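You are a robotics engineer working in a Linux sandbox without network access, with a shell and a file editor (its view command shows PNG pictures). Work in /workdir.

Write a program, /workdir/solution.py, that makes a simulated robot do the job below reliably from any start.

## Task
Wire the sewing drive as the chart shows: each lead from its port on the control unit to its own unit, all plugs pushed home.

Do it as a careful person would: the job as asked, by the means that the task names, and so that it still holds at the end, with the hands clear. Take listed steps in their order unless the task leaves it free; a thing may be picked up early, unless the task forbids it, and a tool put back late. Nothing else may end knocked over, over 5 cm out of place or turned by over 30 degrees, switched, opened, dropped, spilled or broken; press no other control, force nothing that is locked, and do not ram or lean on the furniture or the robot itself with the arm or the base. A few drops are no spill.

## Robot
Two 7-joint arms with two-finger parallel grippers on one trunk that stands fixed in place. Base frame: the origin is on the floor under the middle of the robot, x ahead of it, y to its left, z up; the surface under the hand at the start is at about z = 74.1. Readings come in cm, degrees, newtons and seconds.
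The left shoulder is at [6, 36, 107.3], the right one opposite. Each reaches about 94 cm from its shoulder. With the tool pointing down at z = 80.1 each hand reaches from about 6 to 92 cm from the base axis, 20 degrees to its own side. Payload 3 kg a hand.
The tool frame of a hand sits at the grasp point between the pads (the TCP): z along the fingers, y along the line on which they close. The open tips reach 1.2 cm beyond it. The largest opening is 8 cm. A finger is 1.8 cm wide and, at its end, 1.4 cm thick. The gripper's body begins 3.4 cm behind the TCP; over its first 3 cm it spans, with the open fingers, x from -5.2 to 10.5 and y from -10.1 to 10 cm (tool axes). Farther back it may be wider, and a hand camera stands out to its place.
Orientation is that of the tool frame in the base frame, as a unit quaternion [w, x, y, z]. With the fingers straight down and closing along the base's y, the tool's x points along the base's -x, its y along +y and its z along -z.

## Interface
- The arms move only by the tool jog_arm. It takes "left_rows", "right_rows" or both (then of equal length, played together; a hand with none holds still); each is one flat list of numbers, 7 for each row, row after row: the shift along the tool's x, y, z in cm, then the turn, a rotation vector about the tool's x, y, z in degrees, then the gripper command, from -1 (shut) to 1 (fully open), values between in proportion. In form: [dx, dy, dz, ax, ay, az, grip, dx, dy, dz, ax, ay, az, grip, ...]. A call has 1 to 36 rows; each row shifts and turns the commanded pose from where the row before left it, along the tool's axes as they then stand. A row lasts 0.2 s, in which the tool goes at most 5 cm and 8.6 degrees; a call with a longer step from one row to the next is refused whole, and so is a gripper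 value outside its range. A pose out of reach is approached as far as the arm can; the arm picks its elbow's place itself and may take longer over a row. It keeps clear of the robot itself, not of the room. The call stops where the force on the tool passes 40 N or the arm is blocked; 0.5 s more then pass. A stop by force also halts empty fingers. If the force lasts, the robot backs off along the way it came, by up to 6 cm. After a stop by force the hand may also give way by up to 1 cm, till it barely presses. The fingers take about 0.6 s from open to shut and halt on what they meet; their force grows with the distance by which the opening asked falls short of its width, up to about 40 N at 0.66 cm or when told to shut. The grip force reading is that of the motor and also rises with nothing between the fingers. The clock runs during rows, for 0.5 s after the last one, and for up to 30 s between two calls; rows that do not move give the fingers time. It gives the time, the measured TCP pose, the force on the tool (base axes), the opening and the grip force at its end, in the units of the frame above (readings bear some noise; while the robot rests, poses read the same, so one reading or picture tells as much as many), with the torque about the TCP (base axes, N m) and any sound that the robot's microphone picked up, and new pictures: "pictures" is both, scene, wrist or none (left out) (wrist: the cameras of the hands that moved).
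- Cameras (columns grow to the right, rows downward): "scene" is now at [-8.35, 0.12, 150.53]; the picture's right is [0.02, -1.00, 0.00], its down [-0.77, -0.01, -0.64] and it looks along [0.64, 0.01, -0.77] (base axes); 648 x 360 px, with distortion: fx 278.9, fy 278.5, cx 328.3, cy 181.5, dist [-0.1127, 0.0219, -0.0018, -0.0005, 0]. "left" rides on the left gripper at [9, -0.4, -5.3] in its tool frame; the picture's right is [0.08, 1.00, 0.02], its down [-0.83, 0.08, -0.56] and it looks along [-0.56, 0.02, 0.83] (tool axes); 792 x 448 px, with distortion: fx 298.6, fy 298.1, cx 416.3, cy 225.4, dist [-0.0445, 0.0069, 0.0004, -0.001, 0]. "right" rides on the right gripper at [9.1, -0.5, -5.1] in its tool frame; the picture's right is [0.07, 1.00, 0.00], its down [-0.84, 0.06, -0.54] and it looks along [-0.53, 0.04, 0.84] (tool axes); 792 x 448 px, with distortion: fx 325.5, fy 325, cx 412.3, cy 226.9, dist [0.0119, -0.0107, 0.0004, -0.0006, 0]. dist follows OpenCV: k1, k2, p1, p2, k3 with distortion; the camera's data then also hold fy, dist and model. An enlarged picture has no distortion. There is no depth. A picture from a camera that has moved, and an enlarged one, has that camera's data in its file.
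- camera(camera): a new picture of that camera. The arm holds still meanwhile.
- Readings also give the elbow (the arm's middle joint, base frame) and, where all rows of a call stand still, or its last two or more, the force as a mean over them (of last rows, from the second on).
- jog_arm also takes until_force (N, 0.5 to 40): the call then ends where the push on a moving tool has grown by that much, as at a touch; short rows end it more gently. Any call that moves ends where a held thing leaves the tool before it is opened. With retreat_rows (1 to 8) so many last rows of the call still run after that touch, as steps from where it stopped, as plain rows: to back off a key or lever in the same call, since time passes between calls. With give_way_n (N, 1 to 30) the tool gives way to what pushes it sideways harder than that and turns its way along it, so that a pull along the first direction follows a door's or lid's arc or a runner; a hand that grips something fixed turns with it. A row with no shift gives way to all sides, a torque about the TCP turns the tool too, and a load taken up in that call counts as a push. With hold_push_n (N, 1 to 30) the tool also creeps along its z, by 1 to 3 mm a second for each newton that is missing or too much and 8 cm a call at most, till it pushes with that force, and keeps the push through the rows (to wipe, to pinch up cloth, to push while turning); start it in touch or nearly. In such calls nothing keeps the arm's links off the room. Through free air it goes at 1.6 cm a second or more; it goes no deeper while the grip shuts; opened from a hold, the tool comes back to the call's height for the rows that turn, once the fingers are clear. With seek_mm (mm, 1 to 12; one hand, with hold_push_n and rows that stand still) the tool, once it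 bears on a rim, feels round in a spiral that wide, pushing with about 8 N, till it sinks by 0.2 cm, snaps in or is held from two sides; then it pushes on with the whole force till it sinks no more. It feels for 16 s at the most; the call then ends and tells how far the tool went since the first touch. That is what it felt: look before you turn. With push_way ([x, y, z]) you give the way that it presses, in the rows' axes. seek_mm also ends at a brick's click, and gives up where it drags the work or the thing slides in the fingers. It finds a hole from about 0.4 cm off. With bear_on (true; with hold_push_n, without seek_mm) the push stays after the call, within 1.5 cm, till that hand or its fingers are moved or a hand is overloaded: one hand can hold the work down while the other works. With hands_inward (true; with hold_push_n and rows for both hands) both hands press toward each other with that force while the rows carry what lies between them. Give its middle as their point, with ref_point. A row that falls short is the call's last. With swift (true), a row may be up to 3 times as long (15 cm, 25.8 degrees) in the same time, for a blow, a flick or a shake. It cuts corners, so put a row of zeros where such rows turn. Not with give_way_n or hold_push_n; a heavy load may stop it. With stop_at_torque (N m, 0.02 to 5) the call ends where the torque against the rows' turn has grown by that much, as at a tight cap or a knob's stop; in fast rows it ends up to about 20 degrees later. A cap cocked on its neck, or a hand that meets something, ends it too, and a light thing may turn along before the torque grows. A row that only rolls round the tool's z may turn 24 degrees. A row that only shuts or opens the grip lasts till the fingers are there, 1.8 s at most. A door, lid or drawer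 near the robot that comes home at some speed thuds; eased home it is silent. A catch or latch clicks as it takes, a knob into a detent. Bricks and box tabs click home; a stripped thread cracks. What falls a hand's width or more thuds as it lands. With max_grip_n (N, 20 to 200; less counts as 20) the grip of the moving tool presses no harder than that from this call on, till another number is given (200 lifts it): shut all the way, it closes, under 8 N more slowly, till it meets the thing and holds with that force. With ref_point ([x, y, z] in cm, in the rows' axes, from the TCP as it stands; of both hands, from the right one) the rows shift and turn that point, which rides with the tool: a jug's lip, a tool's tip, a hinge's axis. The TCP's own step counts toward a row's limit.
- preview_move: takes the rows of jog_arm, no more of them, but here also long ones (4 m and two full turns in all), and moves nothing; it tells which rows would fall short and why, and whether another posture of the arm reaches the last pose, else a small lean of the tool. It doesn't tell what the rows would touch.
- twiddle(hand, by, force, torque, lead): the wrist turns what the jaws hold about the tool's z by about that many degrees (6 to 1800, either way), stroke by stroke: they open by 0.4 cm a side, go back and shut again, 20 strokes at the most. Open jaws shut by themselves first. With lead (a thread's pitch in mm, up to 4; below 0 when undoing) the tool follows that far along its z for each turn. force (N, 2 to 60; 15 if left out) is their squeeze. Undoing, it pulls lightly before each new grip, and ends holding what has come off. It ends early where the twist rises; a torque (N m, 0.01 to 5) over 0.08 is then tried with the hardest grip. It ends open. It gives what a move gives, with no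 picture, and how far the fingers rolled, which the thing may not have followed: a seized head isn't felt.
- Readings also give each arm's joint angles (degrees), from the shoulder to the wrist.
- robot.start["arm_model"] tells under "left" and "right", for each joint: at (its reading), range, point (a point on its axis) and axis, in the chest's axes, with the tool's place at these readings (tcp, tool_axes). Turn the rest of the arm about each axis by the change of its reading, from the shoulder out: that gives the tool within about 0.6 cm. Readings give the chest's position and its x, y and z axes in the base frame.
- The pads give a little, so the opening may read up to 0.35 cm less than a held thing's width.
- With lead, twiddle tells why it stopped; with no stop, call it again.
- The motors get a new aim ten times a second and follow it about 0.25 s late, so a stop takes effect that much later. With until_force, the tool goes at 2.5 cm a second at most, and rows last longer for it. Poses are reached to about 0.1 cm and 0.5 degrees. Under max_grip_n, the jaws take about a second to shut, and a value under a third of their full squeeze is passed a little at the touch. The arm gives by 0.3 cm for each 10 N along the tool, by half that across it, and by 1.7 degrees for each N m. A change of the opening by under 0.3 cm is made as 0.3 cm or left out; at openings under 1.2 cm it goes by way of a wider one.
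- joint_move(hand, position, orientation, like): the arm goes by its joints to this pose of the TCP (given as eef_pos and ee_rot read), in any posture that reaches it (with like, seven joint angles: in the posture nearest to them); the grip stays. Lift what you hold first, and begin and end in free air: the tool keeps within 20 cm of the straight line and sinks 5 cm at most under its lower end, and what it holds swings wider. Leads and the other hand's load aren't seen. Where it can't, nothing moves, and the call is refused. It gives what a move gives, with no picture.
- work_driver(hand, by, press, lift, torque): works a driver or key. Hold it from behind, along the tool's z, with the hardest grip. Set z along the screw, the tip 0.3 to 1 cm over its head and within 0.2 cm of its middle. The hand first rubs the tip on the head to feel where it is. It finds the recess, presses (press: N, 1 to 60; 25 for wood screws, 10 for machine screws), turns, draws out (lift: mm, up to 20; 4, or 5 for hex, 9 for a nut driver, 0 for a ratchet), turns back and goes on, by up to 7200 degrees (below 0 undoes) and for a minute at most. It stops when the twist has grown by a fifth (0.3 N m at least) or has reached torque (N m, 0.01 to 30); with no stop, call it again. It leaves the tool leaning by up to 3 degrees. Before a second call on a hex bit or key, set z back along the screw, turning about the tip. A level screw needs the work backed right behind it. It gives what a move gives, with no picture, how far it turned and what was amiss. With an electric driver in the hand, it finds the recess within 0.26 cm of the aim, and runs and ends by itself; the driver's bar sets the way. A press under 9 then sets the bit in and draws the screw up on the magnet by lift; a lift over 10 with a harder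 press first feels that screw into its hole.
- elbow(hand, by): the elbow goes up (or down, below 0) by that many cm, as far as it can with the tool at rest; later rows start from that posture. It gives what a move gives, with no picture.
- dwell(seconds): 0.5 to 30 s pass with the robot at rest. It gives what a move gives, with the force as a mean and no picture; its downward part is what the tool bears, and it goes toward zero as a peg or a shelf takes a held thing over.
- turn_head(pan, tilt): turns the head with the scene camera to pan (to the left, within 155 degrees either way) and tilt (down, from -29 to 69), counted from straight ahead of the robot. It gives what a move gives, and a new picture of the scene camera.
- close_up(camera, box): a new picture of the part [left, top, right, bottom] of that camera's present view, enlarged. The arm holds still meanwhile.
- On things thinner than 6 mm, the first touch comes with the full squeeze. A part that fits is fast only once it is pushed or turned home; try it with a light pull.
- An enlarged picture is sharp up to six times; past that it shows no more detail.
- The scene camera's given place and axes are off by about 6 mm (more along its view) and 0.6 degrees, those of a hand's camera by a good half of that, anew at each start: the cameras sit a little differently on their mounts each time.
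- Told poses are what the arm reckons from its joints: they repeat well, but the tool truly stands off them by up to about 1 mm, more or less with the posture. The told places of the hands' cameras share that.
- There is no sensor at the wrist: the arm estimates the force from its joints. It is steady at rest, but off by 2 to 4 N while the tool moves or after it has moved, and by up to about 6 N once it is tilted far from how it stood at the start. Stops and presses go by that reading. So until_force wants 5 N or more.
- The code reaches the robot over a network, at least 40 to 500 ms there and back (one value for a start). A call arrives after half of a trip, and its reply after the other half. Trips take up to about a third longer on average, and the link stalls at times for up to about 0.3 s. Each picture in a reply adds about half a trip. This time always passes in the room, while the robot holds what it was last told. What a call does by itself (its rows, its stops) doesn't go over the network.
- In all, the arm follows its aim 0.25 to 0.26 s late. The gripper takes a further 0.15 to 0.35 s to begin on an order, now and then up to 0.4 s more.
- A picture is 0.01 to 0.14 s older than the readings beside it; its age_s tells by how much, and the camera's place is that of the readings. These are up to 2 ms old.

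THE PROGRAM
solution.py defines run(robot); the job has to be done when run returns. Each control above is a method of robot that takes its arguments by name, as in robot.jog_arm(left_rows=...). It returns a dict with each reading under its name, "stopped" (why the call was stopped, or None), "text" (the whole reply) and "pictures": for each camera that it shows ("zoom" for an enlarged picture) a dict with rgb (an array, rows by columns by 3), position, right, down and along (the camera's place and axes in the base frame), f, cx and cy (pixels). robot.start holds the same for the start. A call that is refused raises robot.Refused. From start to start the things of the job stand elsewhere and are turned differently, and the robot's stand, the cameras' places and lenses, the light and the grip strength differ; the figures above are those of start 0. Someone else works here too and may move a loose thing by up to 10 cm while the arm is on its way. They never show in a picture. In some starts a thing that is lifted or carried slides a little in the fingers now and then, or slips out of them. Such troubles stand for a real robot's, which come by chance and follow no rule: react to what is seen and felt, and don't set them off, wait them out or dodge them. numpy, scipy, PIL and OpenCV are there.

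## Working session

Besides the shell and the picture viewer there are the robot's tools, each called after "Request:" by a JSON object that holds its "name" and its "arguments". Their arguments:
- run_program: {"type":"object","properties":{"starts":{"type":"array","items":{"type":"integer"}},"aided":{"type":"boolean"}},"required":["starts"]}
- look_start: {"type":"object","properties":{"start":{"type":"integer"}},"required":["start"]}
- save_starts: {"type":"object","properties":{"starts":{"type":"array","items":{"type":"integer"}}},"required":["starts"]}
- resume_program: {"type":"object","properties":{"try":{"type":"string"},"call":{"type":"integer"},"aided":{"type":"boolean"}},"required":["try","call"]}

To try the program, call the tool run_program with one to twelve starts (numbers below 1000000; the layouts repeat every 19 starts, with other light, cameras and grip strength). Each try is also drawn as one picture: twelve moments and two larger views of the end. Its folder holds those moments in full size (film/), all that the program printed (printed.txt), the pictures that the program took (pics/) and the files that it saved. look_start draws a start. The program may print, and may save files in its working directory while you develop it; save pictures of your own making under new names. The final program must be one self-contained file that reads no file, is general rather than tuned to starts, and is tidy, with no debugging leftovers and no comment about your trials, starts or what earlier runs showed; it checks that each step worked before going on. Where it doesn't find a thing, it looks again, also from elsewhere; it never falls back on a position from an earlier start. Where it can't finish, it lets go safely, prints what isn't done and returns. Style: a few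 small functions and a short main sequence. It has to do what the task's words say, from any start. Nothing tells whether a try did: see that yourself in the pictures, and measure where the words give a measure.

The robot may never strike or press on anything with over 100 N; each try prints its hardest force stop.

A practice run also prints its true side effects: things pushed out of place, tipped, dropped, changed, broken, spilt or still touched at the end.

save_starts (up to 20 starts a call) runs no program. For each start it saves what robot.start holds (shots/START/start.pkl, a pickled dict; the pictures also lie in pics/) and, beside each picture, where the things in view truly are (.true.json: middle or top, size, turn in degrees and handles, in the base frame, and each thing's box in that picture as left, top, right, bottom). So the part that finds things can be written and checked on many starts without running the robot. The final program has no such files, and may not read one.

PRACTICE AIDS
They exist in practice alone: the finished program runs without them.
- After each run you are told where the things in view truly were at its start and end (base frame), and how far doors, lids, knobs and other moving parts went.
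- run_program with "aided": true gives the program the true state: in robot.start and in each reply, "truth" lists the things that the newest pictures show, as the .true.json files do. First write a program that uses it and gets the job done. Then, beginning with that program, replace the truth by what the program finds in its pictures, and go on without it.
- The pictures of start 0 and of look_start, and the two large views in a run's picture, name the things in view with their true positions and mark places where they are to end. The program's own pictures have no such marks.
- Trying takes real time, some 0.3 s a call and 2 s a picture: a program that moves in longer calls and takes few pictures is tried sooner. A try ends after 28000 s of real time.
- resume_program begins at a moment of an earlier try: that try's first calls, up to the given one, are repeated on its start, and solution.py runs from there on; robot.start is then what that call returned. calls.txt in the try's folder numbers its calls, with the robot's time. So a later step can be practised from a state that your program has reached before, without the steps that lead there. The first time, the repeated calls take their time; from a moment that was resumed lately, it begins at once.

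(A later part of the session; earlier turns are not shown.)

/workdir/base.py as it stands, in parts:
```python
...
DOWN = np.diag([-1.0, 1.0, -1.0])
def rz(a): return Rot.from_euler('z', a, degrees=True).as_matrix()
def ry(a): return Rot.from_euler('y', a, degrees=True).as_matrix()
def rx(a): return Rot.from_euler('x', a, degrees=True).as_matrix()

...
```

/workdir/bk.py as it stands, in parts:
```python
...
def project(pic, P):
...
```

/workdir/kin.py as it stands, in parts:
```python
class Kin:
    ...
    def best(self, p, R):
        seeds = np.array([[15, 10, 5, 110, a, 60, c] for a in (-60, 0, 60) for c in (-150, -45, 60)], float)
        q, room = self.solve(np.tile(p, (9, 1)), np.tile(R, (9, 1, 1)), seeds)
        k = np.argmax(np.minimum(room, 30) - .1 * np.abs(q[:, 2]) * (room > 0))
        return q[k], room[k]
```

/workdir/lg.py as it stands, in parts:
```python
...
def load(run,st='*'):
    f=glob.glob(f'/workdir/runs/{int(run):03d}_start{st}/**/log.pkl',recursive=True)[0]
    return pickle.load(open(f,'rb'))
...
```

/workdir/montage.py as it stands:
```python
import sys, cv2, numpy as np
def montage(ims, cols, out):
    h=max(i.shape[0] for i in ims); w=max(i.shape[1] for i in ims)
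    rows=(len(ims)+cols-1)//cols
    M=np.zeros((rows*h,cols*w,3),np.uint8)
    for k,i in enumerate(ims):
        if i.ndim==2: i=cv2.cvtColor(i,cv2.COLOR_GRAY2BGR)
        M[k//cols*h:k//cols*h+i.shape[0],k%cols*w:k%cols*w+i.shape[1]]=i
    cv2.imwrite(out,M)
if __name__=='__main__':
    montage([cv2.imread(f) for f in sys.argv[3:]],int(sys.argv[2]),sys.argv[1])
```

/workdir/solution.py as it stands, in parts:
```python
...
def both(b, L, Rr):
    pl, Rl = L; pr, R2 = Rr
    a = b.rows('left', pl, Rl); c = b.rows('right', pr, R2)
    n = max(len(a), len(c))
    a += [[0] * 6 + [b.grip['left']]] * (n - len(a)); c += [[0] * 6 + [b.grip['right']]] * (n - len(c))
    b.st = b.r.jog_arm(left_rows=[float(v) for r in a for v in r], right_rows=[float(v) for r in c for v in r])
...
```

View /workdir/v/a.png

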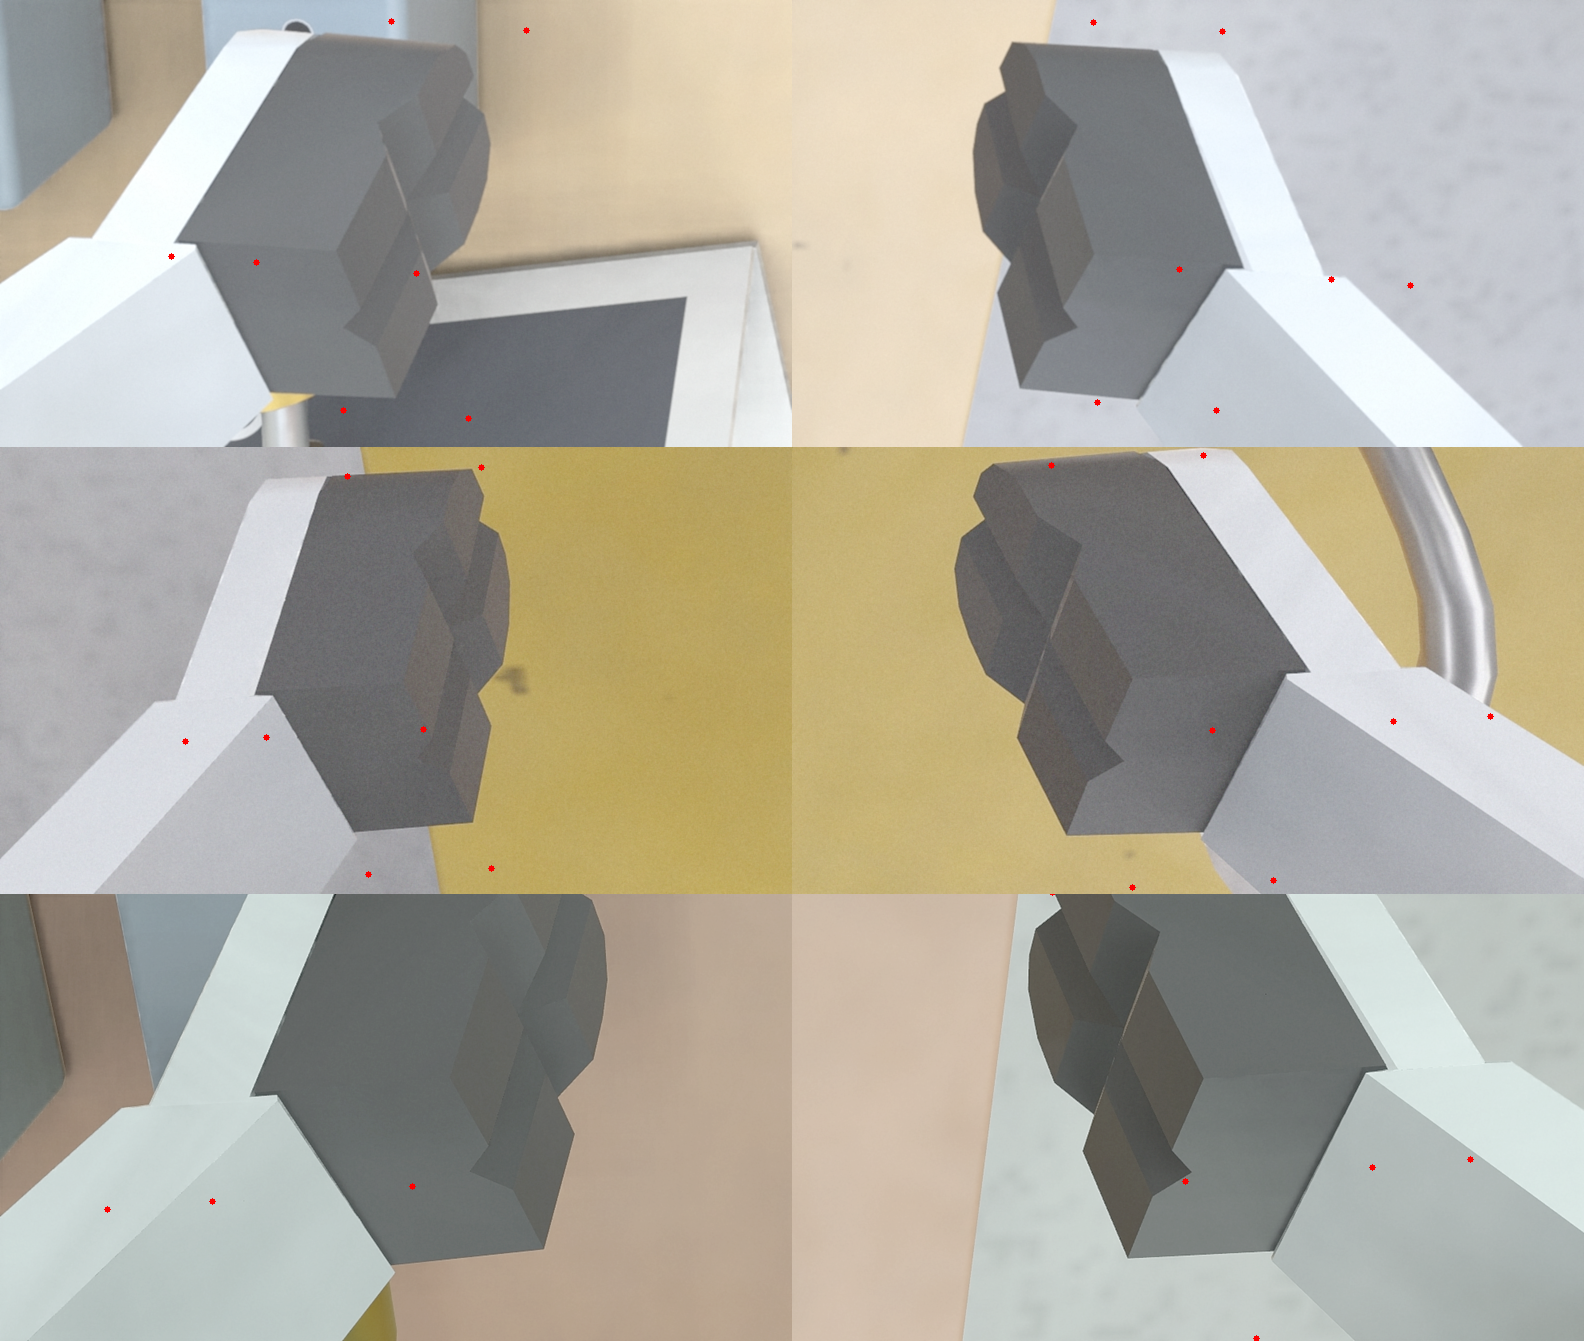

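```bash
cd /workdir && python3 -c "
from lg import *
ims=[]
for st in (1,6,17,13):
    L=load(5,st); D={p['tag']:p for p in L}
    for t in ('left_az','right_az'): ims.append(D[t]['rgb'][:,:,::-1])
montage(ims,2,'v/a.png')
print(L[0]['truth'][:3])
"
```

```text
[{'name': 'red lead', 'centre': [48.2, -31.2, 74.8], 'corners': [[51.8, -19.8, 75.1], [51.8, -19.8, 75.1], [44.3, -36.9, 74.7], [49.7, -38.3, 74.7]], 'top_z': 75.1}, {'name': 'red plug', 'centre': [52.2, -25.0, 75.2], 'size': [1.4, 1.4, 4.6], 'yaw': -55.0, 'tilt': 90, 'foot_top_z': [74.4, 75.9]}, {'name': 'red plug', 'centre': [52.4, -17.7, 75.2], 'size': [1.4, 1.4, 4.6], 'yaw': -15.0, 'tilt': 90, 'foot_top_z': [74.5, 75.8]}]
```

View /workdir/v/a.png

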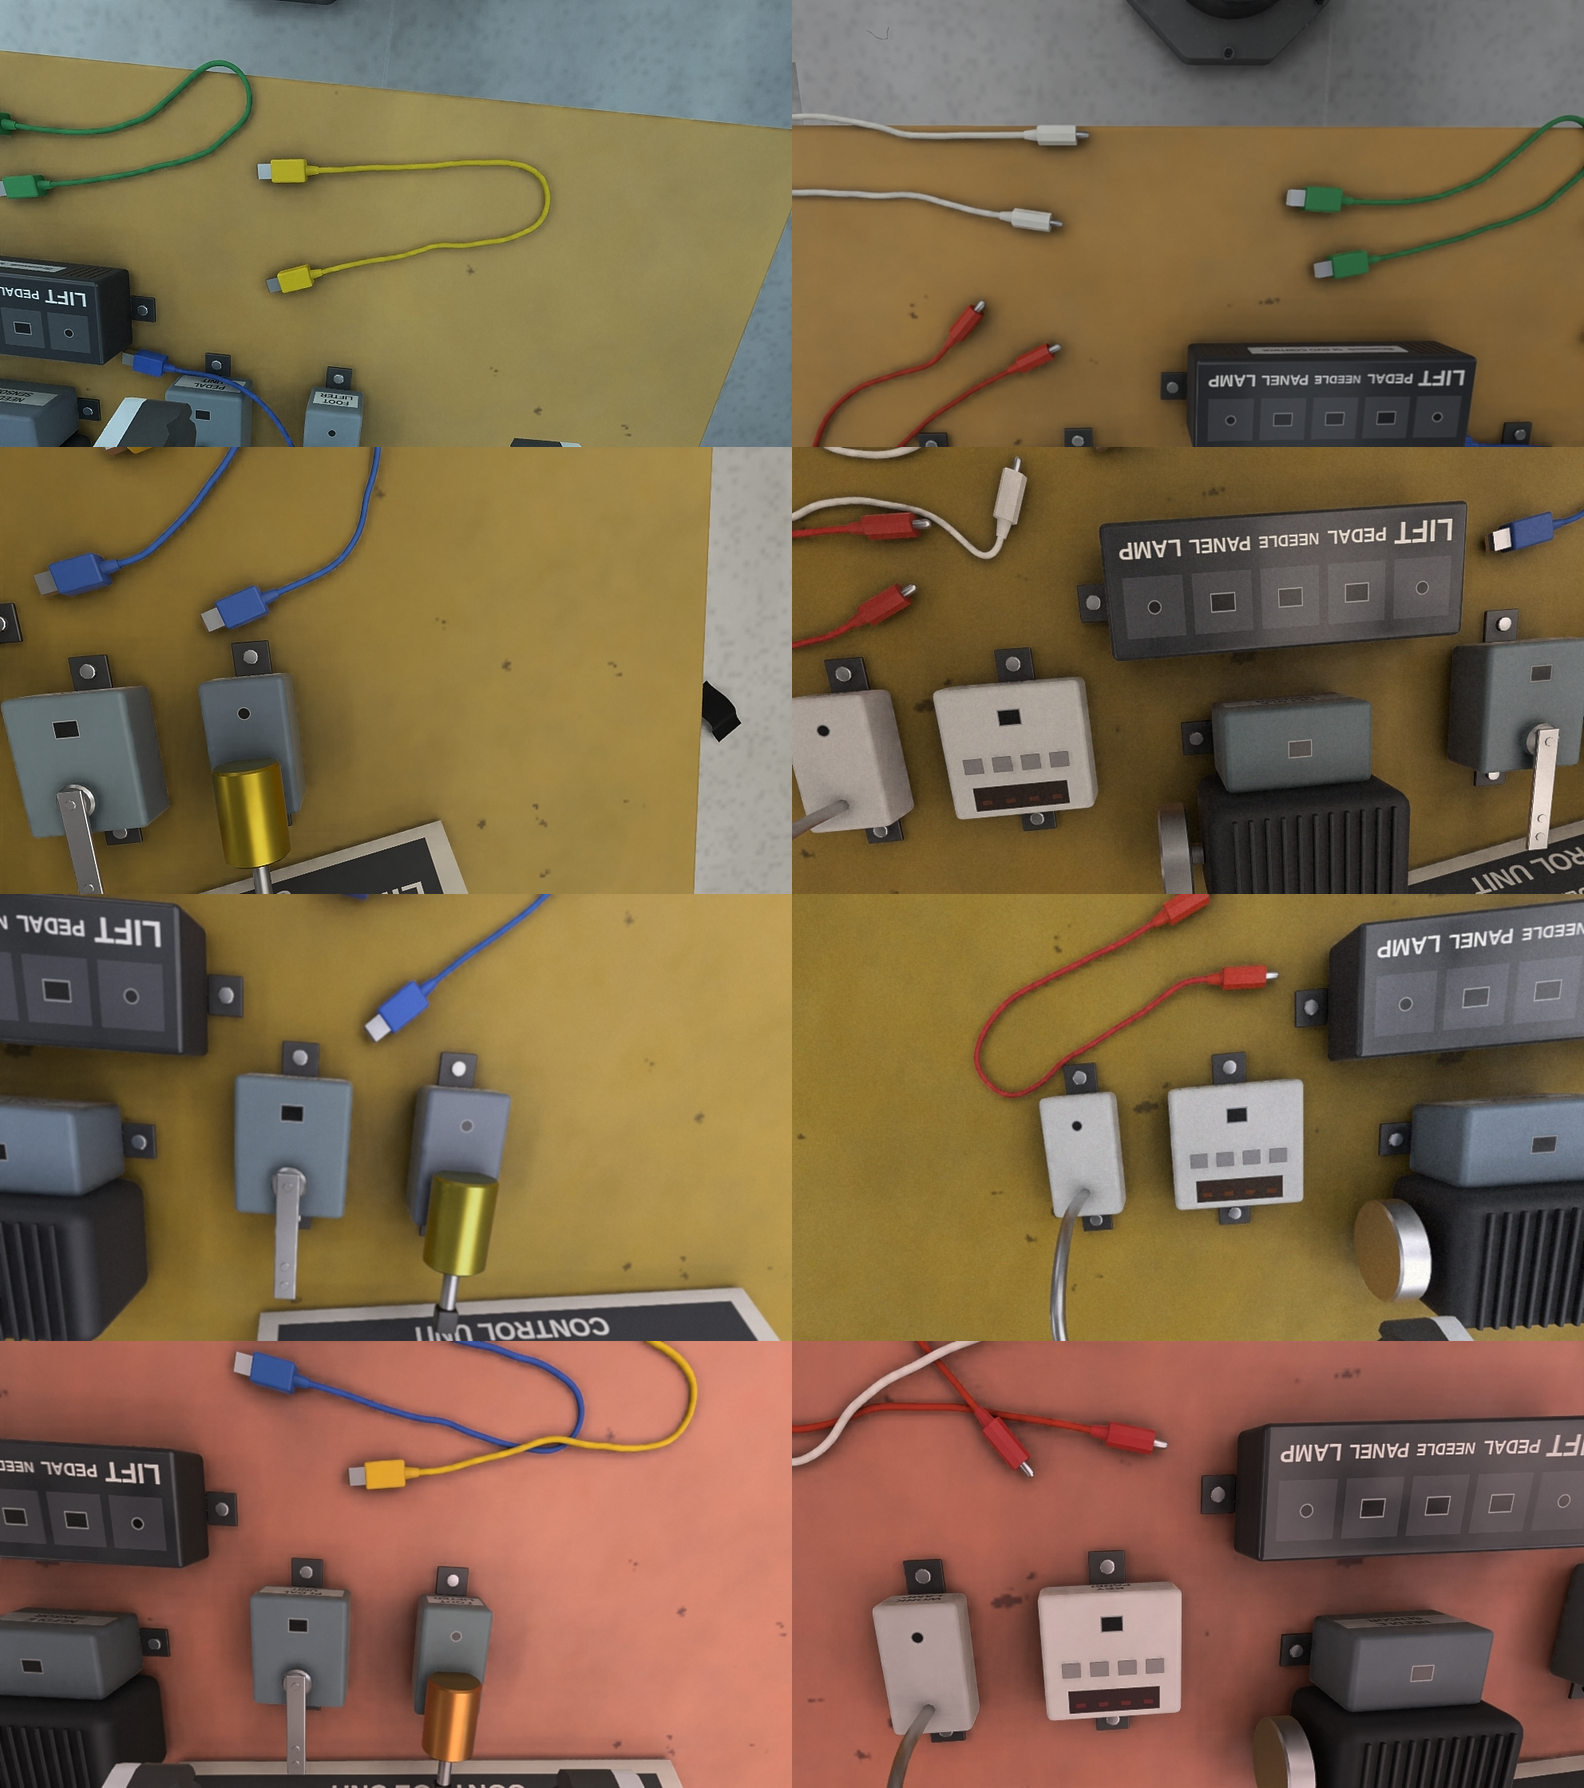

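```bash
cd /workdir && cat > t_room.py <<'E'
from base import *
exec(open('kin.py').read())
st=pickle.load(open('shots/0/start.pkl','rb'))
K=Kin(st,'left'); print(K.lo,K.hi)
def table(name,R,z,xs,ys):
    print(name, 'y',ys)
    for x in xs:
        print('  x',x,' | '.join('%3.0f j3 %3.0f j5 %4.0f j6 %3.0f'%((lambda q,r:(r,q[2],q[4],q[5]))(*K.best(np.array([x,y,z]),R))) for y in ys))
for t in (0,15,-20): table(f'hold tilt {t}',rz(-90)@ry(t)@DOWN,124,(38,50,62),(-6,6,18))
for r in (20,-20): table(f'grab roll {r}',rz(-90)@rx(r)@ry(-34)@DOWN,89,(38,50,62),(-10,0,10,20))
table('insert',ry(-34)@DOWN,81,(50,60,72,83),(-26,-18,-8,10,35))
table('insert yaw-30',rz(-30)@ry(-34)@DOWN,81,(50,60,72),(-26,-18,-8))
for y in (0,-90,-180): table(f'pick {y}',rz(y)@DOWN,75.5,(30,45,60,75),(-15,0,20,40))
E
python3 t_room.py; python3 t_layout.py
```

```text
[-164.  -99. -164.    6. -164.  -33. -209.] [164.  99. 164. 174. 164. 179. 119.]
hold tilt 0 y (-6, 6, 18)
  x 38  74 j3   4 j5    0 j6  85 |  58 j3   1 j5    0 j6  85 |  48 j3   1 j5    0 j6  87
  x 50  75 j3   4 j5   -1 j6  89 |  75 j3   2 j5    0 j6  85 |  64 j3   2 j5    0 j6  85
  x 62  29 j3   1 j5   -1 j6 105 |  67 j3   1 j5   -0 j6  92 |  80 j3   0 j5   -0 j6  88
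hold tilt 15 y (-6, 6, 18)
  x 38  78 j3   6 j5   -9 j6 101 |  66 j3   4 j5   -9 j6  97 |  53 j3   1 j5  -12 j6  96
  x 50  60 j3   3 j5  -11 j6 106 |  82 j3   3 j5  -12 j6  97 |  69 j3   2 j5  -13 j6  92
  x 62  -3 j3 -19 j5   -1 j6 107 |  54 j3   1 j5  -13 j6 104 |  75 j3   0 j5  -14 j6  95
hold tilt -20 y (-6, 6, 18)
  x 38  59 j3  -1 j5   14 j6  65 |  47 j3   0 j5   17 j6  71 |  41 j3   1 j5   20 j6  80
  x 50  76 j3   1 j5   16 j6  70 |  64 j3   2 j5   19 j6  72 |  57 j3  -0 j5   20 j6  78
  x 62  64 j3   1 j5   17 j6  79 |  80 j3   1 j5   19 j6  78 |  80 j3   0 j5   20 j6  81
grab roll 20 y (-10, 0, 10, 20)
  x 38  33 j3  -8 j5  131 j6   4 |  30 j3  -2 j5  134 j6   9 |  19 j3  -0 j5  124 j6  15 |   8 j3  -2 j5  106 j6  22
  x 50  38 j3   6 j5   97 j6   5 |  45 j3   5 j5  104 j6  12 |  34 j3   3 j5  101 j6  19 |  26 j3  -0 j5   92 j6  26
  x 62  46 j3   3 j5   69 j6  13 |  50 j3   3 j5   79 j6  17 |  52 j3   2 j5   81 j6  22 |  46 j3   0 j5   78 j6  29
grab roll -20 y (-10, 0, 10, 20)
  x 38  45 j3   3 j5   67 j6  38 |  33 j3   4 j5   65 j6  42 |  24 j3   2 j5   60 j6  46 |  18 j3  -1 j5   50 j6  52
  x 50  63 j3   3 j5   55 j6  47 |  52 j3   2 j5   54 j6  49 |  44 j3   1 j5   51 j6  53 |  40 j3   0 j5   45 j6  58
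  x 62  56 j3   1 j5   46 j6  58 |  63 j3   0 j5   46 j6  59 |  68 j3  -1 j5   45 j6  62 |  65 j3  -0 j5   40 j6  65
insert y (-26, -18, -8, 10, 35)
  x 50  31 j3 -19 j5  -30 j6  30 |  31 j3 -29 j5  -30 j6  18 |  30 j3 -41 j5  -32 j6   5 |  32 j3 -43 j5  129 j6  -1 |  23 j3  69 j5 -135 j6  41
  x 60  36 j3  -0 j5  -44 j6  39 |  32 j3  -9 j5  -45 j6  26 |  31 j3 -24 j5  -44 j6  11 |  22 j3 -21 j5  125 j6 -11 |  29 j3 -36 j5  135 j6  11
  x 72  -3 j3 -19 j5  -10 j6  41 |  29 j3  -1 j5  -38 j6  36 |  43 j3  -3 j5  -48 j6  23 |  33 j3  -6 j5  -68 j6   7 |  31 j3  15 j5 -102 j6   3
  x 83  -9 j3 -20 j5   -5 j6  37 |  -6 j3 -18 j5   -6 j6  36 |  -1 j3 -16 j5   -7 j6  40 |  41 j3  -2 j5  -36 j6  14 |  33 j3  -2 j5   11 j6   0
insert yaw-30 y (-26, -18, -8)
  x 50  44 j3  -2 j5  -55 j6  14 |  29 j3  -6 j5  -73 j6   6 |  26 j3 -17 j5  122 j6  -7
  x 60  39 j3   1 j5  -38 j6  17 |  39 j3  -3 j5  -47 j6   6 |  36 j3   3 j5  -81 j6   3
  x 72  -2 j3  -9 j5   -2 j6  41 |  33 j3   3 j5  -24 j6  17 |  38 j3   3 j5  -27 j6   5
pick 0 y (-15, 0, 20, 40)
  x 30  52 j3   0 j5   -1 j6  23 |  31 j3 -26 j5   49 j6  16 |  20 j3  22 j5  132 j6 -13 |  18 j3  11 j5  132 j6  -5
  x 45  55 j3  -0 j5    0 j6  32 |  45 j3  -1 j5    2 j6  19 |  28 j3 -19 j5   42 j6  12 |  23 j3 -19 j5   48 j6  10
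  x 60  39 j3   0 j5   -0 j6  48 |  54 j3  -0 j5    1 j6  33 |  52 j3  -2 j5    2 j6  23 |  48 j3   0 j5   -1 j6  21
  x 75  -5 j3  -0 j5    0 j6  74 |  29 j3  -1 j5    1 j6  56 |  45 j3  -3 j5    3 j6  42 |  48 j3   1 j5   -1 j6  39
pick -90 y (-15, 0, 20, 40)
  x 30  52 j3   0 j5   -0 j6  23 |  29 j3  18 j5  -38 j6  13 |  13 j3   4 j5  -83 j6   1 |  18 j3 -11 j5 -132 j6  -5
  x 45  55 j3  -1 j5    1 j6  32 |  45 j3   1 j5   -1 j6  19 |  27 j3  16 j5  -37 j6  11 |  23 j3  17 j5  -46 j6   9
  x 60  39 j3  -1 j5    1 j6  48 |  54 j3  -2 j5    2 j6  33 |  52 j3   2 j5   -3 j6  23 |  48 j3  -0 j5    1 j6  21
  x 75  -5 j3   0 j5   -0 j6  61 |  29 j3   1 j5   -1 j6  56 |  45 j3   2 j5   -2 j6  42 |  48 j3   0 j5   -0 j6  39
pick -180 y (-15, 0, 20, 40)
  x 30  52 j3  -1 j5    1 j6  23 |  29 j3  17 j5  -37 j6  13 |  20 j3  21 j5  135 j6 -13 |  18 j3 -11 j5 -132 j6  -5
  x 45  55 j3  -1 j5    2 j6  32 |  45 j3  -2 j5    3 j6  19 |  27 j3  15 j5  -35 j6  11 |  23 j3  14 j5  -41 j6   8
  x 60  39 j3  -2 j5    2 j6  48 |  54 j3   2 j5   -3 j6  33 |  46 j3   1 j5   -1 j6  23 |  34 j3   9 j5  -13 j6  21
  x 75  -5 j3   0 j5   -1 j6  74 |  29 j3   1 j5   -1 j6  56 |  43 j3   1 j5   -1 j6  42 |  33 j3  11 j5  -13 j6  40
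0 0.68 0 1 [61.  -1.5 74.1] [1.7, 1.4, 4.9] [74.1, 75.5]
1 0.73 0 1 [70.5 -8.5 74.1] [1.7, 1.3, 4.8] [74.4, 75.7]
2 0.73 6 1 [58.5  4.2 74.1] [1.9, 1.5, 5.4] [74.1, 75.6]
3 0.77 -4 1 [ 62.1 -12.5  74.1] [1.8, 1.4, 5.0] [73.8, 75.2]
4 0.78 -6 1 [59.6 -3.8 74.1] [1.8, 1.4, 5.2] [73.1, 74.5]
5 0.68 4 1 [52.1  4.8 74.1] [1.9, 1.5, 5.3] [74.2, 75.7]
6 0.72 0 1 [ 54.5 -14.5  74.1] [1.9, 1.5, 5.4] [73.7, 75.2]
7 0.63 -2 1 [ 56.6 -11.8  74.1] [1.7, 1.3, 4.7] [74.9, 76.2]
8 0.64 2 1 [59.5 -0.6 74.1] [1.8, 1.4, 5.1] [73.1, 74.5]
9 0.57 -6 1 [ 67.6 -18.2  74.1] [1.7, 1.3, 4.8] [74.1, 75.4]
10 0.74 4 1 [62.8 -4.5 74.1] [1.9, 1.5, 5.4] [74.9, 76.4]
11 0.64 -2 1.08 [ 69.  -13.8  74.1] [1.9, 1.5, 5.5] [73.7, 75.3]
12 0.77 -2 1 [62.9 -3.5 74.1] [1.9, 1.5, 5.4] [74.0, 75.5]
13 0.66 2 1 [58.  -0.1 74.1] [1.8, 1.4, 5.0] [74.5, 75.8]
14 0.7 -4 1 [ 47.7 -18.   74.1] [1.8, 1.4, 5.0] [74.4, 75.8]
15 0.77 2 1 [54.7 -5.8 74.1] [1.9, 1.5, 5.5] [74.3, 75.8]
16 0.8 6 1 [55.5 -9.7 74.1] [1.7, 1.3, 4.8] [74.0, 75.3]
17 0.77 0 1 [52.   0.5 74.1] [1.9, 1.5, 5.4] [74.5, 76.0]
18 0.81 6 1 [54.6  7.8 74.1] [1.8, 1.4, 5.1] [73.5, 74.9]
```

```bash
cd /workdir && cat > t_cast.py <<'E'
from lg import *
for st in (0,1,13,17):
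    L=load(5,st)
    for h in ('left','right'):
        out=[]
        for pic in L:
            if pic['cam']!=h or 'f3' in pic['tag']: continue
            p,R=pic['poses'][h]
            px=[]
            for s in (-1,1):
                P=np.array([[.87,s*y,z] for y in np.arange(4.4,6,.1) for z in np.arange(-.3,.6,.1)])
                uv=np.int32(project(pic,p+P@R.T)); ok=(uv>=0).all(1)&(uv<[792,448]).all(1)
                if ok.mean()>.9:
                    c=pic['rgb'][uv[ok,1],uv[ok,0]].astype(float); c=c[np.argsort(c.sum(1))[:20]]; px.append(np.median(c,0).astype(int).tolist())
            out.append((pic['tag'][len(h):],px, np.median(pic['rgb'].reshape(-1,3),0).astype(int).tolist()))
        print(st,h); [print('   ',o) for o in out]
    if st==1: break
ims=[]
for st in range(20):
    S=pickle.load(open(f'shots/{st}/start.pkl','rb'))
    for h in ('left','right'): ims.append(cv2.resize(S['pictures'][h]['rgb'][268:,100:740,::-1],None,fx=.5,fy=.5,interpolation=cv2.INTER_AREA))
montage(ims,4,'v/a.png')
E
python3 t_cast.py
```

```text
0 left
    ('_f8', [[53, 56, 59], [144, 153, 164]], [154, 156, 136])
    ('_f8z-1', [[71, 71, 71]], [151, 141, 112])
    ('_f8z1', [[156, 161, 171]], [169, 174, 177])
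    ('_a', [[59, 61, 63], [180, 163, 126]], [172, 162, 128])
    ('_az', [], [168, 150, 125])
    ('_b', [[53, 55, 56], [55, 56, 46]], [169, 156, 119])
    ('_bz', [], [154, 138, 110])
0 right
    ('_f8', [[62, 60, 60], [57, 56, 55]], [168, 150, 112])
    ('_f8z-1', [[63, 63, 64]], [170, 144, 106])
    ('_f8z1', [[60, 57, 57]], [159, 141, 114])
    ('_a', [[52, 51, 50], [24, 25, 25]], [156, 129, 93])
    ('_az', [], [159, 131, 100])
    ('_b', [[60, 60, 59], [47, 39, 29]], [172, 145, 105])
    ('_bz', [], [179, 148, 112])
1 left
    ('_f8', [[45, 55, 61], [44, 54, 58]], [114, 127, 118])
    ('_f8z-1', [[50, 59, 63]], [132, 132, 80])
    ('_f8z1', [[49, 58, 62]], [114, 135, 144])
    ('_a', [[13, 17, 19], [47, 57, 63]], [133, 134, 104])
    ('_az', [], [136, 129, 82])
    ('_b', [[40, 50, 57], [45, 55, 59]], [129, 125, 92])
    ('_bz', [], [123, 119, 74])
1 right
    ('_f8', [[38, 39, 41], [50, 52, 57]], [137, 118, 87])
    ('_f8z-1', [[33, 32, 31]], [121, 96, 53])
    ('_f8z1', [[49, 50, 50]], [100, 78, 48])
    ('_a', [[33, 34, 37], [39, 41, 42]], [118, 101, 71])
    ('_az', [], [126, 102, 61])
    ('_b', [[34, 34, 36], [34, 36, 42]], [125, 109, 81])
    ('_bz', [], [125, 102, 62])
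```

View /workdir/v/a.png

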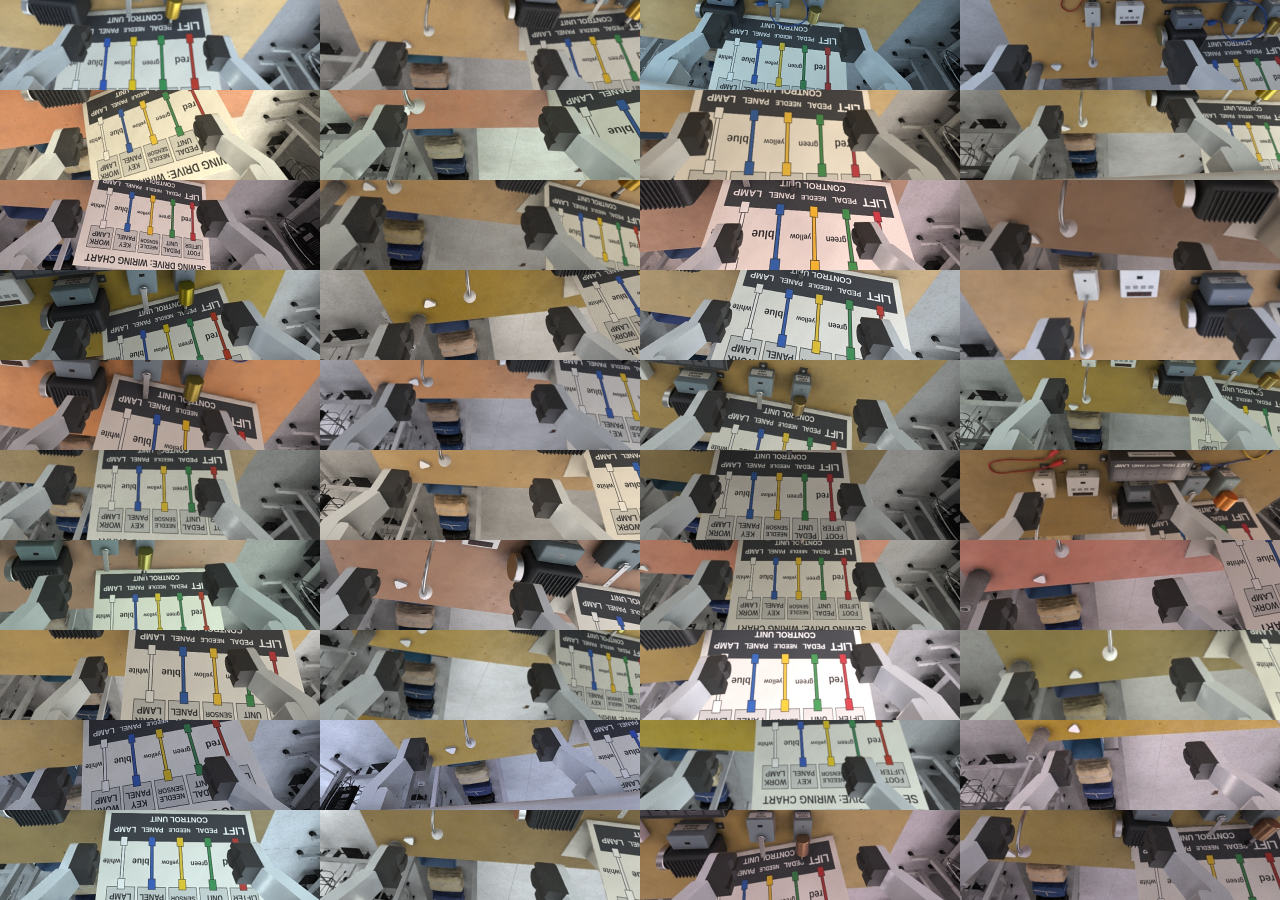

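```bash
mkdir -p /workdir/src && cd /workdir && cat > src/a_core.py <<'E'
"""Wires the sewing drive as its chart shows."""
import itertools

import cv2
import numpy as np
from scipy.spatial.transform import Rotation

inverse, norm = np.linalg.inv, np.linalg.norm
RANDOM = np.random.default_rng(0)


class Setback(Exception):
    """A step did not work."""


# Geometry. Poses are 4 x 4 matrices, in cm.

def at(x=0.0, y=0.0, z=0.0):
    pose = np.eye(4)
    pose[:3, 3] = x, y, z
    return pose


def nudges(steps):
    """Poses from rows of a shift and a rotation vector in degrees."""
    poses = np.tile(np.eye(4), (len(steps), 1, 1))
    poses[:, :3, 3] = steps[:, :3]
    poses[:, :3, :3] = Rotation.from_rotvec(steps[:, 3:], degrees=True).as_matrix()
    return poses


def turn(x=0.0, y=0.0, z=0.0):
    return nudges(np.array([[0, 0, 0, x, y, z]], float))[0]


def apply(pose, points):
    return np.asarray(points) @ np.swapaxes(pose[..., :3, :3], -1, -2) + pose[..., None, :3, 3]


def heading(vector):
    return np.degrees(np.arctan2(vector[1], vector[0]))


def grid(*axes):
    return np.array(list(itertools.product(*axes)), float)


def prism(section, bottom, top, spacing=0.3):
    """Points on the edges of a prism along z: each with its edge's direction and the normals of the two faces there."""
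    up, edges = np.array([0, 0, 1.0]), []
    corners = np.c_[section, np.zeros(len(section))]
    for a, b, c in zip(corners, np.roll(corners, -1, 0), np.roll(corners, -2, 0)):
        face, following = np.cross(b - a, up), np.cross(c - b, up)
        edges += [(b + bottom * up, b + top * up, face, following),
                  (a + top * up, b + top * up, up, face), (a + bottom * up, b + bottom * up, face, -up)]
    return outline(edges, spacing)


def outline(edges, spacing):
    """Sample points on edges (from, to, normal of the face on the left, normal of the face on the right)."""
    return np.array([(a + (b - a) * (i + 0.5) / count, (b - a) / count, left, right)
                     for a, b, left, right in np.array(edges, float)
                     for count in [int(np.ceil(norm(b - a) / spacing))] for i in range(count)], np.float32)


def ring(radius, corners):
    angles = (np.arange(corners) + 0.5) * 2 * np.pi / corners
    return radius * np.c_[np.cos(angles), np.sin(angles)]


def oblong(x, y):
    return np.array([(x, y), (-x, y), (-x, -y), (x, -y)]) / 2


DOWN = turn(y=180)


# Vision.

class View:
    """A picture with its camera, undistorted and white-balanced."""

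    def __init__(self, picture, shift=0.0, gain=1.0):
        lens = np.array([[picture['f'], 0, picture['cx'] - 0.5],
                         [0, picture.get('fy', picture['f']), picture['cy'] - 0.5], [0, 0, 1]])
        rgb = cv2.undistort(np.asarray(picture['rgb']), lens, np.array(picture.get('dist', np.zeros(5)), float))
        self.rgb = cv2.GaussianBlur(np.float32(rgb * gain), (0, 0), 0.7) + 1
        self.eye = np.float32(picture['position'] + shift)
        self.matrix = np.float32(lens @ [picture['right'], picture['down'], picture['along']])

    def pixels(self, points):
        seen = (np.float32(points) - self.eye) @ self.matrix.T
        return seen[..., :2] / np.maximum(seen[..., 2:], 0.1)

    def ray(self, pixel):
        way = inverse(self.matrix) @ [*pixel, 1]
        return way / norm(way)

    def colours(self, points):
        """The colours at a table of points; not a number outside the picture."""
        return cv2.remap(self.rgb, self.pixels(points), None, cv2.INTER_LINEAR, borderValue=[np.nan] * 3)

    def across(self, shape, poses, gap):
        """For each pose of a shape: the colours just inside and outside its silhouette, and each sample's share of it."""
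        axes = np.float32(np.swapaxes(poses[:, :3, :3], 1, 2))
        points, along, left, right = (shape[:, i] @ axes for i in range(4))
        points += poses[:, None, :3, 3]
        rays = points - self.eye
        facing = np.float32((left * rays).sum(-1) < 0) - ((right * rays).sum(-1) < 0)
        outward = np.cross(rays, along) * facing[..., None]
        length = norm(outward, axis=-1) + 1e-6
        outward *= (gap * np.resize(np.float32([0.5, 1, 2]), len(shape)) / length)[..., None]
        return self.colours(points - outward), self.colours(points + outward), length / length.sum(1, keepdims=True)


def darker_inside(views, shape, poses, gap):
    """How much darker the pictures are just inside a shape's outline than outside it."""
    total = 0
    for view in views:
        inside, outside, share = view.across(shape, poses, gap)
        contrast = np.tanh(3 * np.log(outside.sum(-1) / inside.sum(-1)))
        total = total + np.nansum(share * contrast, 1)
    return total / len(views)


def search(score, seeds, spread, gaps, rounds=12):
    """The best pose near the seeds, and its score: random trials round the best so far, ever finer."""
    pool = np.reshape(seeds, (-1, 4, 4))
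    for gap, size in zip(np.geomspace(*gaps, rounds), np.geomspace(1, 0.04, rounds)):
        if len(pool) > 12:
            pool = pool[np.argsort(-score(pool, gap))[:12]]
        steps = RANDOM.normal(size=(240, 6)) * spread * size * (RANDOM.random((240, 6)) < 0.7)
        pool = np.concatenate([pool, RANDOM.choice(pool, 240) @ nudges(steps)])
    scores = score(pool, gaps[1])
    return pool[scores.argmax()], scores.max()


def pad_borders():
    """Where the dark pads meet the light fingers of the wide open hand, in the tool frame."""
    edges = []
    for side in (1, -1):
        for ends in ([(0.87, 4.95, 0.85), (0.87, 4.95, -0.5)], [(0.8, 4.83, -0.55), (-0.7, 4.83, -0.55)]):
            edges.append((*(np.array(ends) * [1, side, 1])[::-side], (1, 0, 0), (0, 0, 0)))
    return outline(edges, 0.08)
E
cat > t_cal.py <<'E'
exec(open('src/a_core.py').read())
import pickle,time,json
from montage import montage
ims=[]
B=pad_borders()
for st in range(20):
    S=pickle.load(open(f'shots/{st}/start.pkl','rb'))
    o=[]
    for h in ('left','right'):
        w,x,y,z=S[h+'_ee_rot']; T=at(*S[h+'_eef_pos']); T[:3,:3]=Rotation.from_quat([x,y,z,w]).as_matrix()
        v=View(S['pictures'][h]); t=time.time()
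        r=np.linspace(-1.2,1.2,13)
        P,s=search(lambda p,g:darker_inside([v],B,p,g),T@nudges(grid(r,r,r,[0],[0],[0])),[.15]*3+[0]*3,(.15,.02))
        o.append(f'{(inverse(P)@T)[:3,3].round(2)} {s:.2f} {time.time()-t:.2f}s')
    print(st,*o)
for st in (0,19): print([(t['centre'],t['yaw'],t['size']) for t in json.load(open(f'shots/{st}/pics/000_scene.true.json'))['things'] if 'blue plug' in t['name'] or 'red plug' in t['name']])
E
python3 t_cal.py
```

```text
0 [ 0.    0.54 -0.09] 0.79 0.07s [0.07 0.24 0.01] 0.85 0.06s
1 [ 0.48  0.06 -0.6 ] 0.91 0.06s [-0.18  0.5  -0.02] 0.90 0.06s
2 [ 0.64 -0.19 -0.6 ] 0.86 0.06s [-0.38 -0.17  0.24] 0.91 0.06s
3 [-0.37  0.09 -0.66] 0.83 0.06s [ 0.07  0.06 -0.43] 0.83 0.06s
4 [ 0.04  0.05 -0.9 ] 0.88 0.06s [-0.08  0.34  0.17] 0.89 0.06s
5 [ 0.05 -0.03 -0.67] 0.90 0.06s [-0.51  0.6   0.55] 0.62 0.06s
6 [-0.07 -0.19 -0.27] 0.80 0.06s [-0.28 -0.13  0.43] 0.77 0.06s
7 [-0.02  0.03 -0.47] 0.82 0.06s [-0.45 -0.06  0.04] 0.81 0.06s
8 [ 0.25  0.09 -0.78] 0.88 0.06s [-0.24 -0.05  0.09] 0.89 0.06s
9 [-0.17  0.22  0.01] 0.92 0.06s [ 0.05  0.1  -0.47] 0.90 0.06s
10 [ 0.    0.15 -0.42] 0.89 0.06s [-0.26  0.22  0.19] 0.90 0.06s
11 [ 0.28 -0.03 -0.31] 0.89 0.06s [ 0.49  0.02 -0.33] 0.87 0.06s
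12 [-0.3  -0.26 -0.33] 0.89 0.06s [-0.43  0.18 -0.02] 0.92 0.06s
13 [ 0.17 -0.1  -0.13] 0.86 0.06s [0.48 0.62 0.2 ] 0.71 0.06s
14 [ 0.1   0.24 -0.84] 0.89 0.06s [0.09 0.25 0.3 ] 0.87 0.06s
15 [-0.37  0.19 -0.16] 0.84 0.06s [-0.47  0.18 -0.35] 0.88 0.06s
16 [-0.7   0.13  0.1 ] 0.87 0.06s [-0.14  0.41 -0.53] 0.90 0.06s
17 [-0.46  0.13  0.27] 0.87 0.06s [ 0.14  0.11 -0.27] 0.87 0.06s
18 [ 0.14  0.04 -0.31] 0.89 0.06s [0.07 0.09 0.49] 0.77 0.06s
19 [-0.32 -0.07  0.01] 0.88 0.06s [ 0.32  0.25 -0.59] 0.92 0.06s
[([59.1, -26.1, 74.8], 21.0, [1.4, 1.4, 4.6]), ([67.7, -26.3, 74.8], -31.0, [1.4, 1.4, 4.6]), ([59.5, 17.5, 74.8], -14.0, [1.7, 1.4, 4.9]), ([60.2, 14.5, 74.8], -14.0, [1.7, 1.4, 4.9])]
[([59.1, -26.1, 74.8], 21.0, [1.4, 1.4, 4.6]), ([67.7, -26.3, 74.8], -31.0, [1.4, 1.4, 4.6]), ([59.5, 17.5, 74.8], -14.0, [1.7, 1.4, 4.9]), ([60.2, 14.5, 74.8], -14.0, [1.7, 1.4, 4.9])]
```

```bash
cd /workdir && ls src
cat > src/b_robot.py <<'E'


# The robot.

class Rig:
    """The robot, its newest readings and its two hands."""

    def __init__(self, robot):
        self.robot, self.readings = robot, robot.start
        self.hands = Hand(self, 'left', 1), Hand(self, 'right', -1)

    def other(self, hand):
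        return self.hands[hand is self.hands[0]]

    def jog(self, rows, **options):
        """Plays rows for one hand or both."""
        for first in range(0, len(next(iter(rows.values()))), 36):
            part = {f'{hand.name}_rows': np.ravel(own[first:first + 36]).tolist() for hand, own in rows.items()}
            self.readings = self.robot.jog_arm(**part, **options)
            if self.readings['stopped']:
                raise Setback(self.readings['stopped'])

    def move(self, *waypoints, step=4.0, **options):
        """Straight moves through waypoints, each a dict that gives the same hands a pose."""
        poses = {hand: hand.pose for hand in waypoints[0]}
        rows = {hand: [] for hand in poses}
        for goals in waypoints:
            changes = {hand: inverse(poses[hand]) @ goals[hand] for hand in poses}
            turns = {hand: Rotation.from_matrix(changes[hand][:3, :3]).as_rotvec(degrees=True) for hand in poses}
            count = 1 + int(max(max(norm(changes[hand][:3, 3]) / step, norm(turns[hand]) / 8) for hand in poses))
            for hand, i in itertools.product(poses, range(count)):
                shift = (turn(*-turns[hand] * i / count) @ changes[hand])[:3, 3] / count
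                rows[hand].append([*shift, *turns[hand] / count, hand.opening / 4 - 1])
            poses = goals
        self.jog(rows, **options)

    def close_up(self, camera, pixels):
        """An enlarged picture of that part of a camera's view which holds these pixels."""
        size = np.array(self.robot.start['pictures'][camera]['rgb'].shape[1::-1])
        half = size * np.clip((np.ptp(pixels, axis=0) / size).max(), 1 / 6, 1) / 2
        middle = np.clip((pixels.min(0) + pixels.max(0)) / 2, half, size - half)
        box = np.rint([*middle - half, *middle + half]).astype(int).tolist()
        return self.robot.close_up(camera=camera, box=box)['pictures']['zoom']


class Hand:
    """One arm with its gripper and camera."""

    def __init__(self, rig, name, side):
        self.rig, self.name, self.side = rig, name, side
        self.opening, self.plug = 8.0, None
        self.first_view, self.first_pose = View(rig.robot.start['pictures'][name]), self.pose
        self.camera_error, self.gain = np.zeros(3), 1.0

    def reading(self, name):
        return self.rig.readings[f'{self.name}_{name}']

    @property
    def pose(self):
        pose = at(*self.reading('eef_pos'))
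        pose[:3, :3] = Rotation.from_quat(np.roll(self.reading('ee_rot'), -1)).as_matrix()
        return pose

    def move(self, *poses, **options):
        self.rig.move(*({self: pose} for pose in poses), **options)

    def set_opening(self, opening):
        self.opening = opening
        self.rig.jog({self: [[0.0] * 6 + [opening / 4 - 1]]})

    def look(self, place, size):
        """A view of a box of this size round a pose."""
        corners = apply(place, grid([-0.5, 0.5], [-0.5, 0.5], [-0.5, 0.5]) * size)
        in_tool = apply(inverse(self.pose), corners) - self.camera_error
        picture = self.rig.close_up(self.name, self.first_view.pixels(apply(self.first_pose, in_tool)))
        return View(picture, self.pose[:3, :3] @ self.camera_error, self.gain)

    def calibrate(self):
        """Corrects the camera's told place and its colour cast by the look of the hand's own fingers."""
        view, borders, span = self.look(self.pose, (3, 14, 3)), pad_borders(), np.linspace(-1.4, 1.4, 15)
        seeds = self.pose @ nudges(grid(span, span, span, [0], [0], [0]))
        seen, score = search(lambda poses, gap: darker_inside([view], borders, poses, gap),
                             seeds, (0.15, 0.15, 0.15, 0, 0, 0), (0.15, 0.02))
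        if score < 0.45:
            raise Setback(f'the {self.name} camera does not show its fingers')
        self.camera_error = self.camera_error + (inverse(seen) @ self.pose)[:3, 3]
        grey = np.nanmedian(view.colours(apply(seen, grid([0.87], [-5.2, 5.2], [-0.2, 0.2, 0.6]))[None])[0], 0)
        self.gain = self.gain * grey.mean() / grey
E
cat > src/c_bench.py <<'E'


# The drive. Its frame lies on the table under the control unit's middle port, x away from the robot.

# Blocks as x, y, depth, width, height: control unit, needle sensor, motor, foot lifter, pedal unit, key panel, lamp.
BLOCKS = np.array([(-0.8, 0, 7, 20, 4.6), (9.5, 0, 5, 9, 5.5), (17, 0, 10, 11, 8.5), (8.6, 28.5, 7.6, 4.4, 4.2),
                   (8.6, 17.5, 7.6, 6.4, 3.8), (8.7, -18.5, 8, 8.8, 3), (8.7, -30, 8, 4.8, 3.6)])
TABLE_HEIGHT = 74.1


def find_drive(view):
    """The drive's rough frame: where its grey blocks fit best on the warm-coloured table."""
    ahead, aside = np.arange(-45, 55, 0.5), np.arange(-70, 70, 0.5)
    table = grid(ahead, aside, [0]).reshape(len(ahead), len(aside), 3)
    pattern = np.ones((84, 168), np.float32)
    for x, y, depth, width, height in BLOCKS:
        corners = grid([x - depth / 2, x + depth / 2], [y - width / 2, y + width / 2], [0, height])
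        as_seen = corners[:, :2] + (corners[:, :2] + [70, 0]) * corners[:, 2:] / 72
        cv2.fillConvexPoly(pattern, cv2.convexHull(np.int32(np.rint(2 * as_seen[:, ::-1] + [84, 28]))), 0)
    fits = []
    for yaw in range(-24, 25, 2):
        frame = at(62, 0, TABLE_HEIGHT) @ turn(z=yaw)
        red, _, blue = np.moveaxis(view.colours(apply(frame, table)), -1, 0)
        warmth = np.nan_to_num((red - blue) / (red + blue + 20)).clip(0.03, 0.15)
        _, score, _, (column, row) = cv2.minMaxLoc(cv2.matchTemplate(warmth, pattern, cv2.TM_CCOEFF_NORMED))
        fits.append((score, frame @ at(*table[row + 28, column + 84])))
    score, frame = max(fits, key=lambda fit: fit[0])
    if score < 0.4:
        raise Setback('the drive is not in view')
    return frame
E
cat > src/dev.py <<'E'


import pickle, time
LOG = []
TAG = ['']
_close_up = Rig.close_up
_look = Hand.look
class _Spy:
    def __init__(s, robot): s._r = robot; s.truth = robot.start.get('truth')
    def __getattr__(s, k):
        a = getattr(s._r, k)
        if k != 'close_up': return a
        def f(**kw):
            r = a(**kw); s.truth = r.get('truth'); return r
        return f
_init = Rig.__init__
def _rig_init(self, robot): _init(self, _Spy(robot))
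Rig.__init__ = _rig_init
def _cu(self, camera, pixels):
    import sys
    pic = _close_up(self, camera, pixels)
    names, f = [], sys._getframe(1)
    colour = None
    while f:
        names.append(f.f_code.co_name)
        if colour is None and 'lead' in f.f_locals: colour = getattr(f.f_locals['lead'], 'colour', None)
        f = f.f_back
    names = [n for n in names if not n.startswith(('_', '<', 'look'))]
    LOG.append(dict(pic=dict(pic), cam=camera, tag=TAG[0] or names[0], colour=colour, shift=0.0, gain=1.0, time=self.readings['time'],
                    poses={h.name: h.pose for h in self.hands}, width={h.name: h.reading('grip_width') for h in self.hands},
                    truth=[t for t in self.robot.truth or [] if 'plug' in t['name']]))
    return pic
Rig.close_up = _cu
def _lk(self, place, size):
    v = _look(self, place, size)
    LOG[-1].update(shift=self.pose[:3, :3] @ self.camera_error, gain=self.gain, place=place)
    v.index = len(LOG) - 1
    return v
Hand.look = _lk
def save_log(): pickle.dump(LOG, open('log.pkl', 'wb'))
E
cat > e2.py <<'E'
def run(robot):
    rig = Rig(robot); L, R = rig.hands
    rig.move({h: at(56, 34 * h.side, 104) @ DOWN for h in rig.hands})
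    for h in rig.hands: h.calibrate()
    sc = robot.camera(camera='scene')['pictures']['scene']
    LOG.append(dict(pic=dict(sc), cam='scene', tag='scene', shift=0., gain=1.))
    B = find_drive(View(sc))
    TAG[0] = 'chart'
    rig.close_up('scene', View(sc).pixels(apply(B, grid([14, 42], [-8, 48], [0, 28]))))
    TAG[0] = 'survey'
    for y in (34, 13):
        rig.move({h: B @ at(0, y * h.side, 20) @ DOWN for h in rig.hands})
        for h in rig.hands:
            h.look(B @ at(7, 24 * h.side, 4), (8, 20, 2))
            if y < 20: h.look(B @ at(6, 0, 5), (16, 22, 2))
    TAG[0] = 'sweep'
    for y in (13, 32):
        rig.move({h: B @ at(-10, y * h.side, 24) @ DOWN for h in rig.hands})
        for h in rig.hands: h.look(B @ at(-6, (y * .6 + 7) * h.side, 0), (30, 40, 0))
    print(rig.readings['time'], L.reading('joint angles'), R.reading('joint angles'))
    LOG[0]['B'] = B; LOG[0]['start_truth'] = robot.start.get('truth')
    save_log()
E
cat src/a_core.py src/b_robot.py src/c_bench.py src/dev.py e2.py > solution.py
```

```text
a_core.py
```

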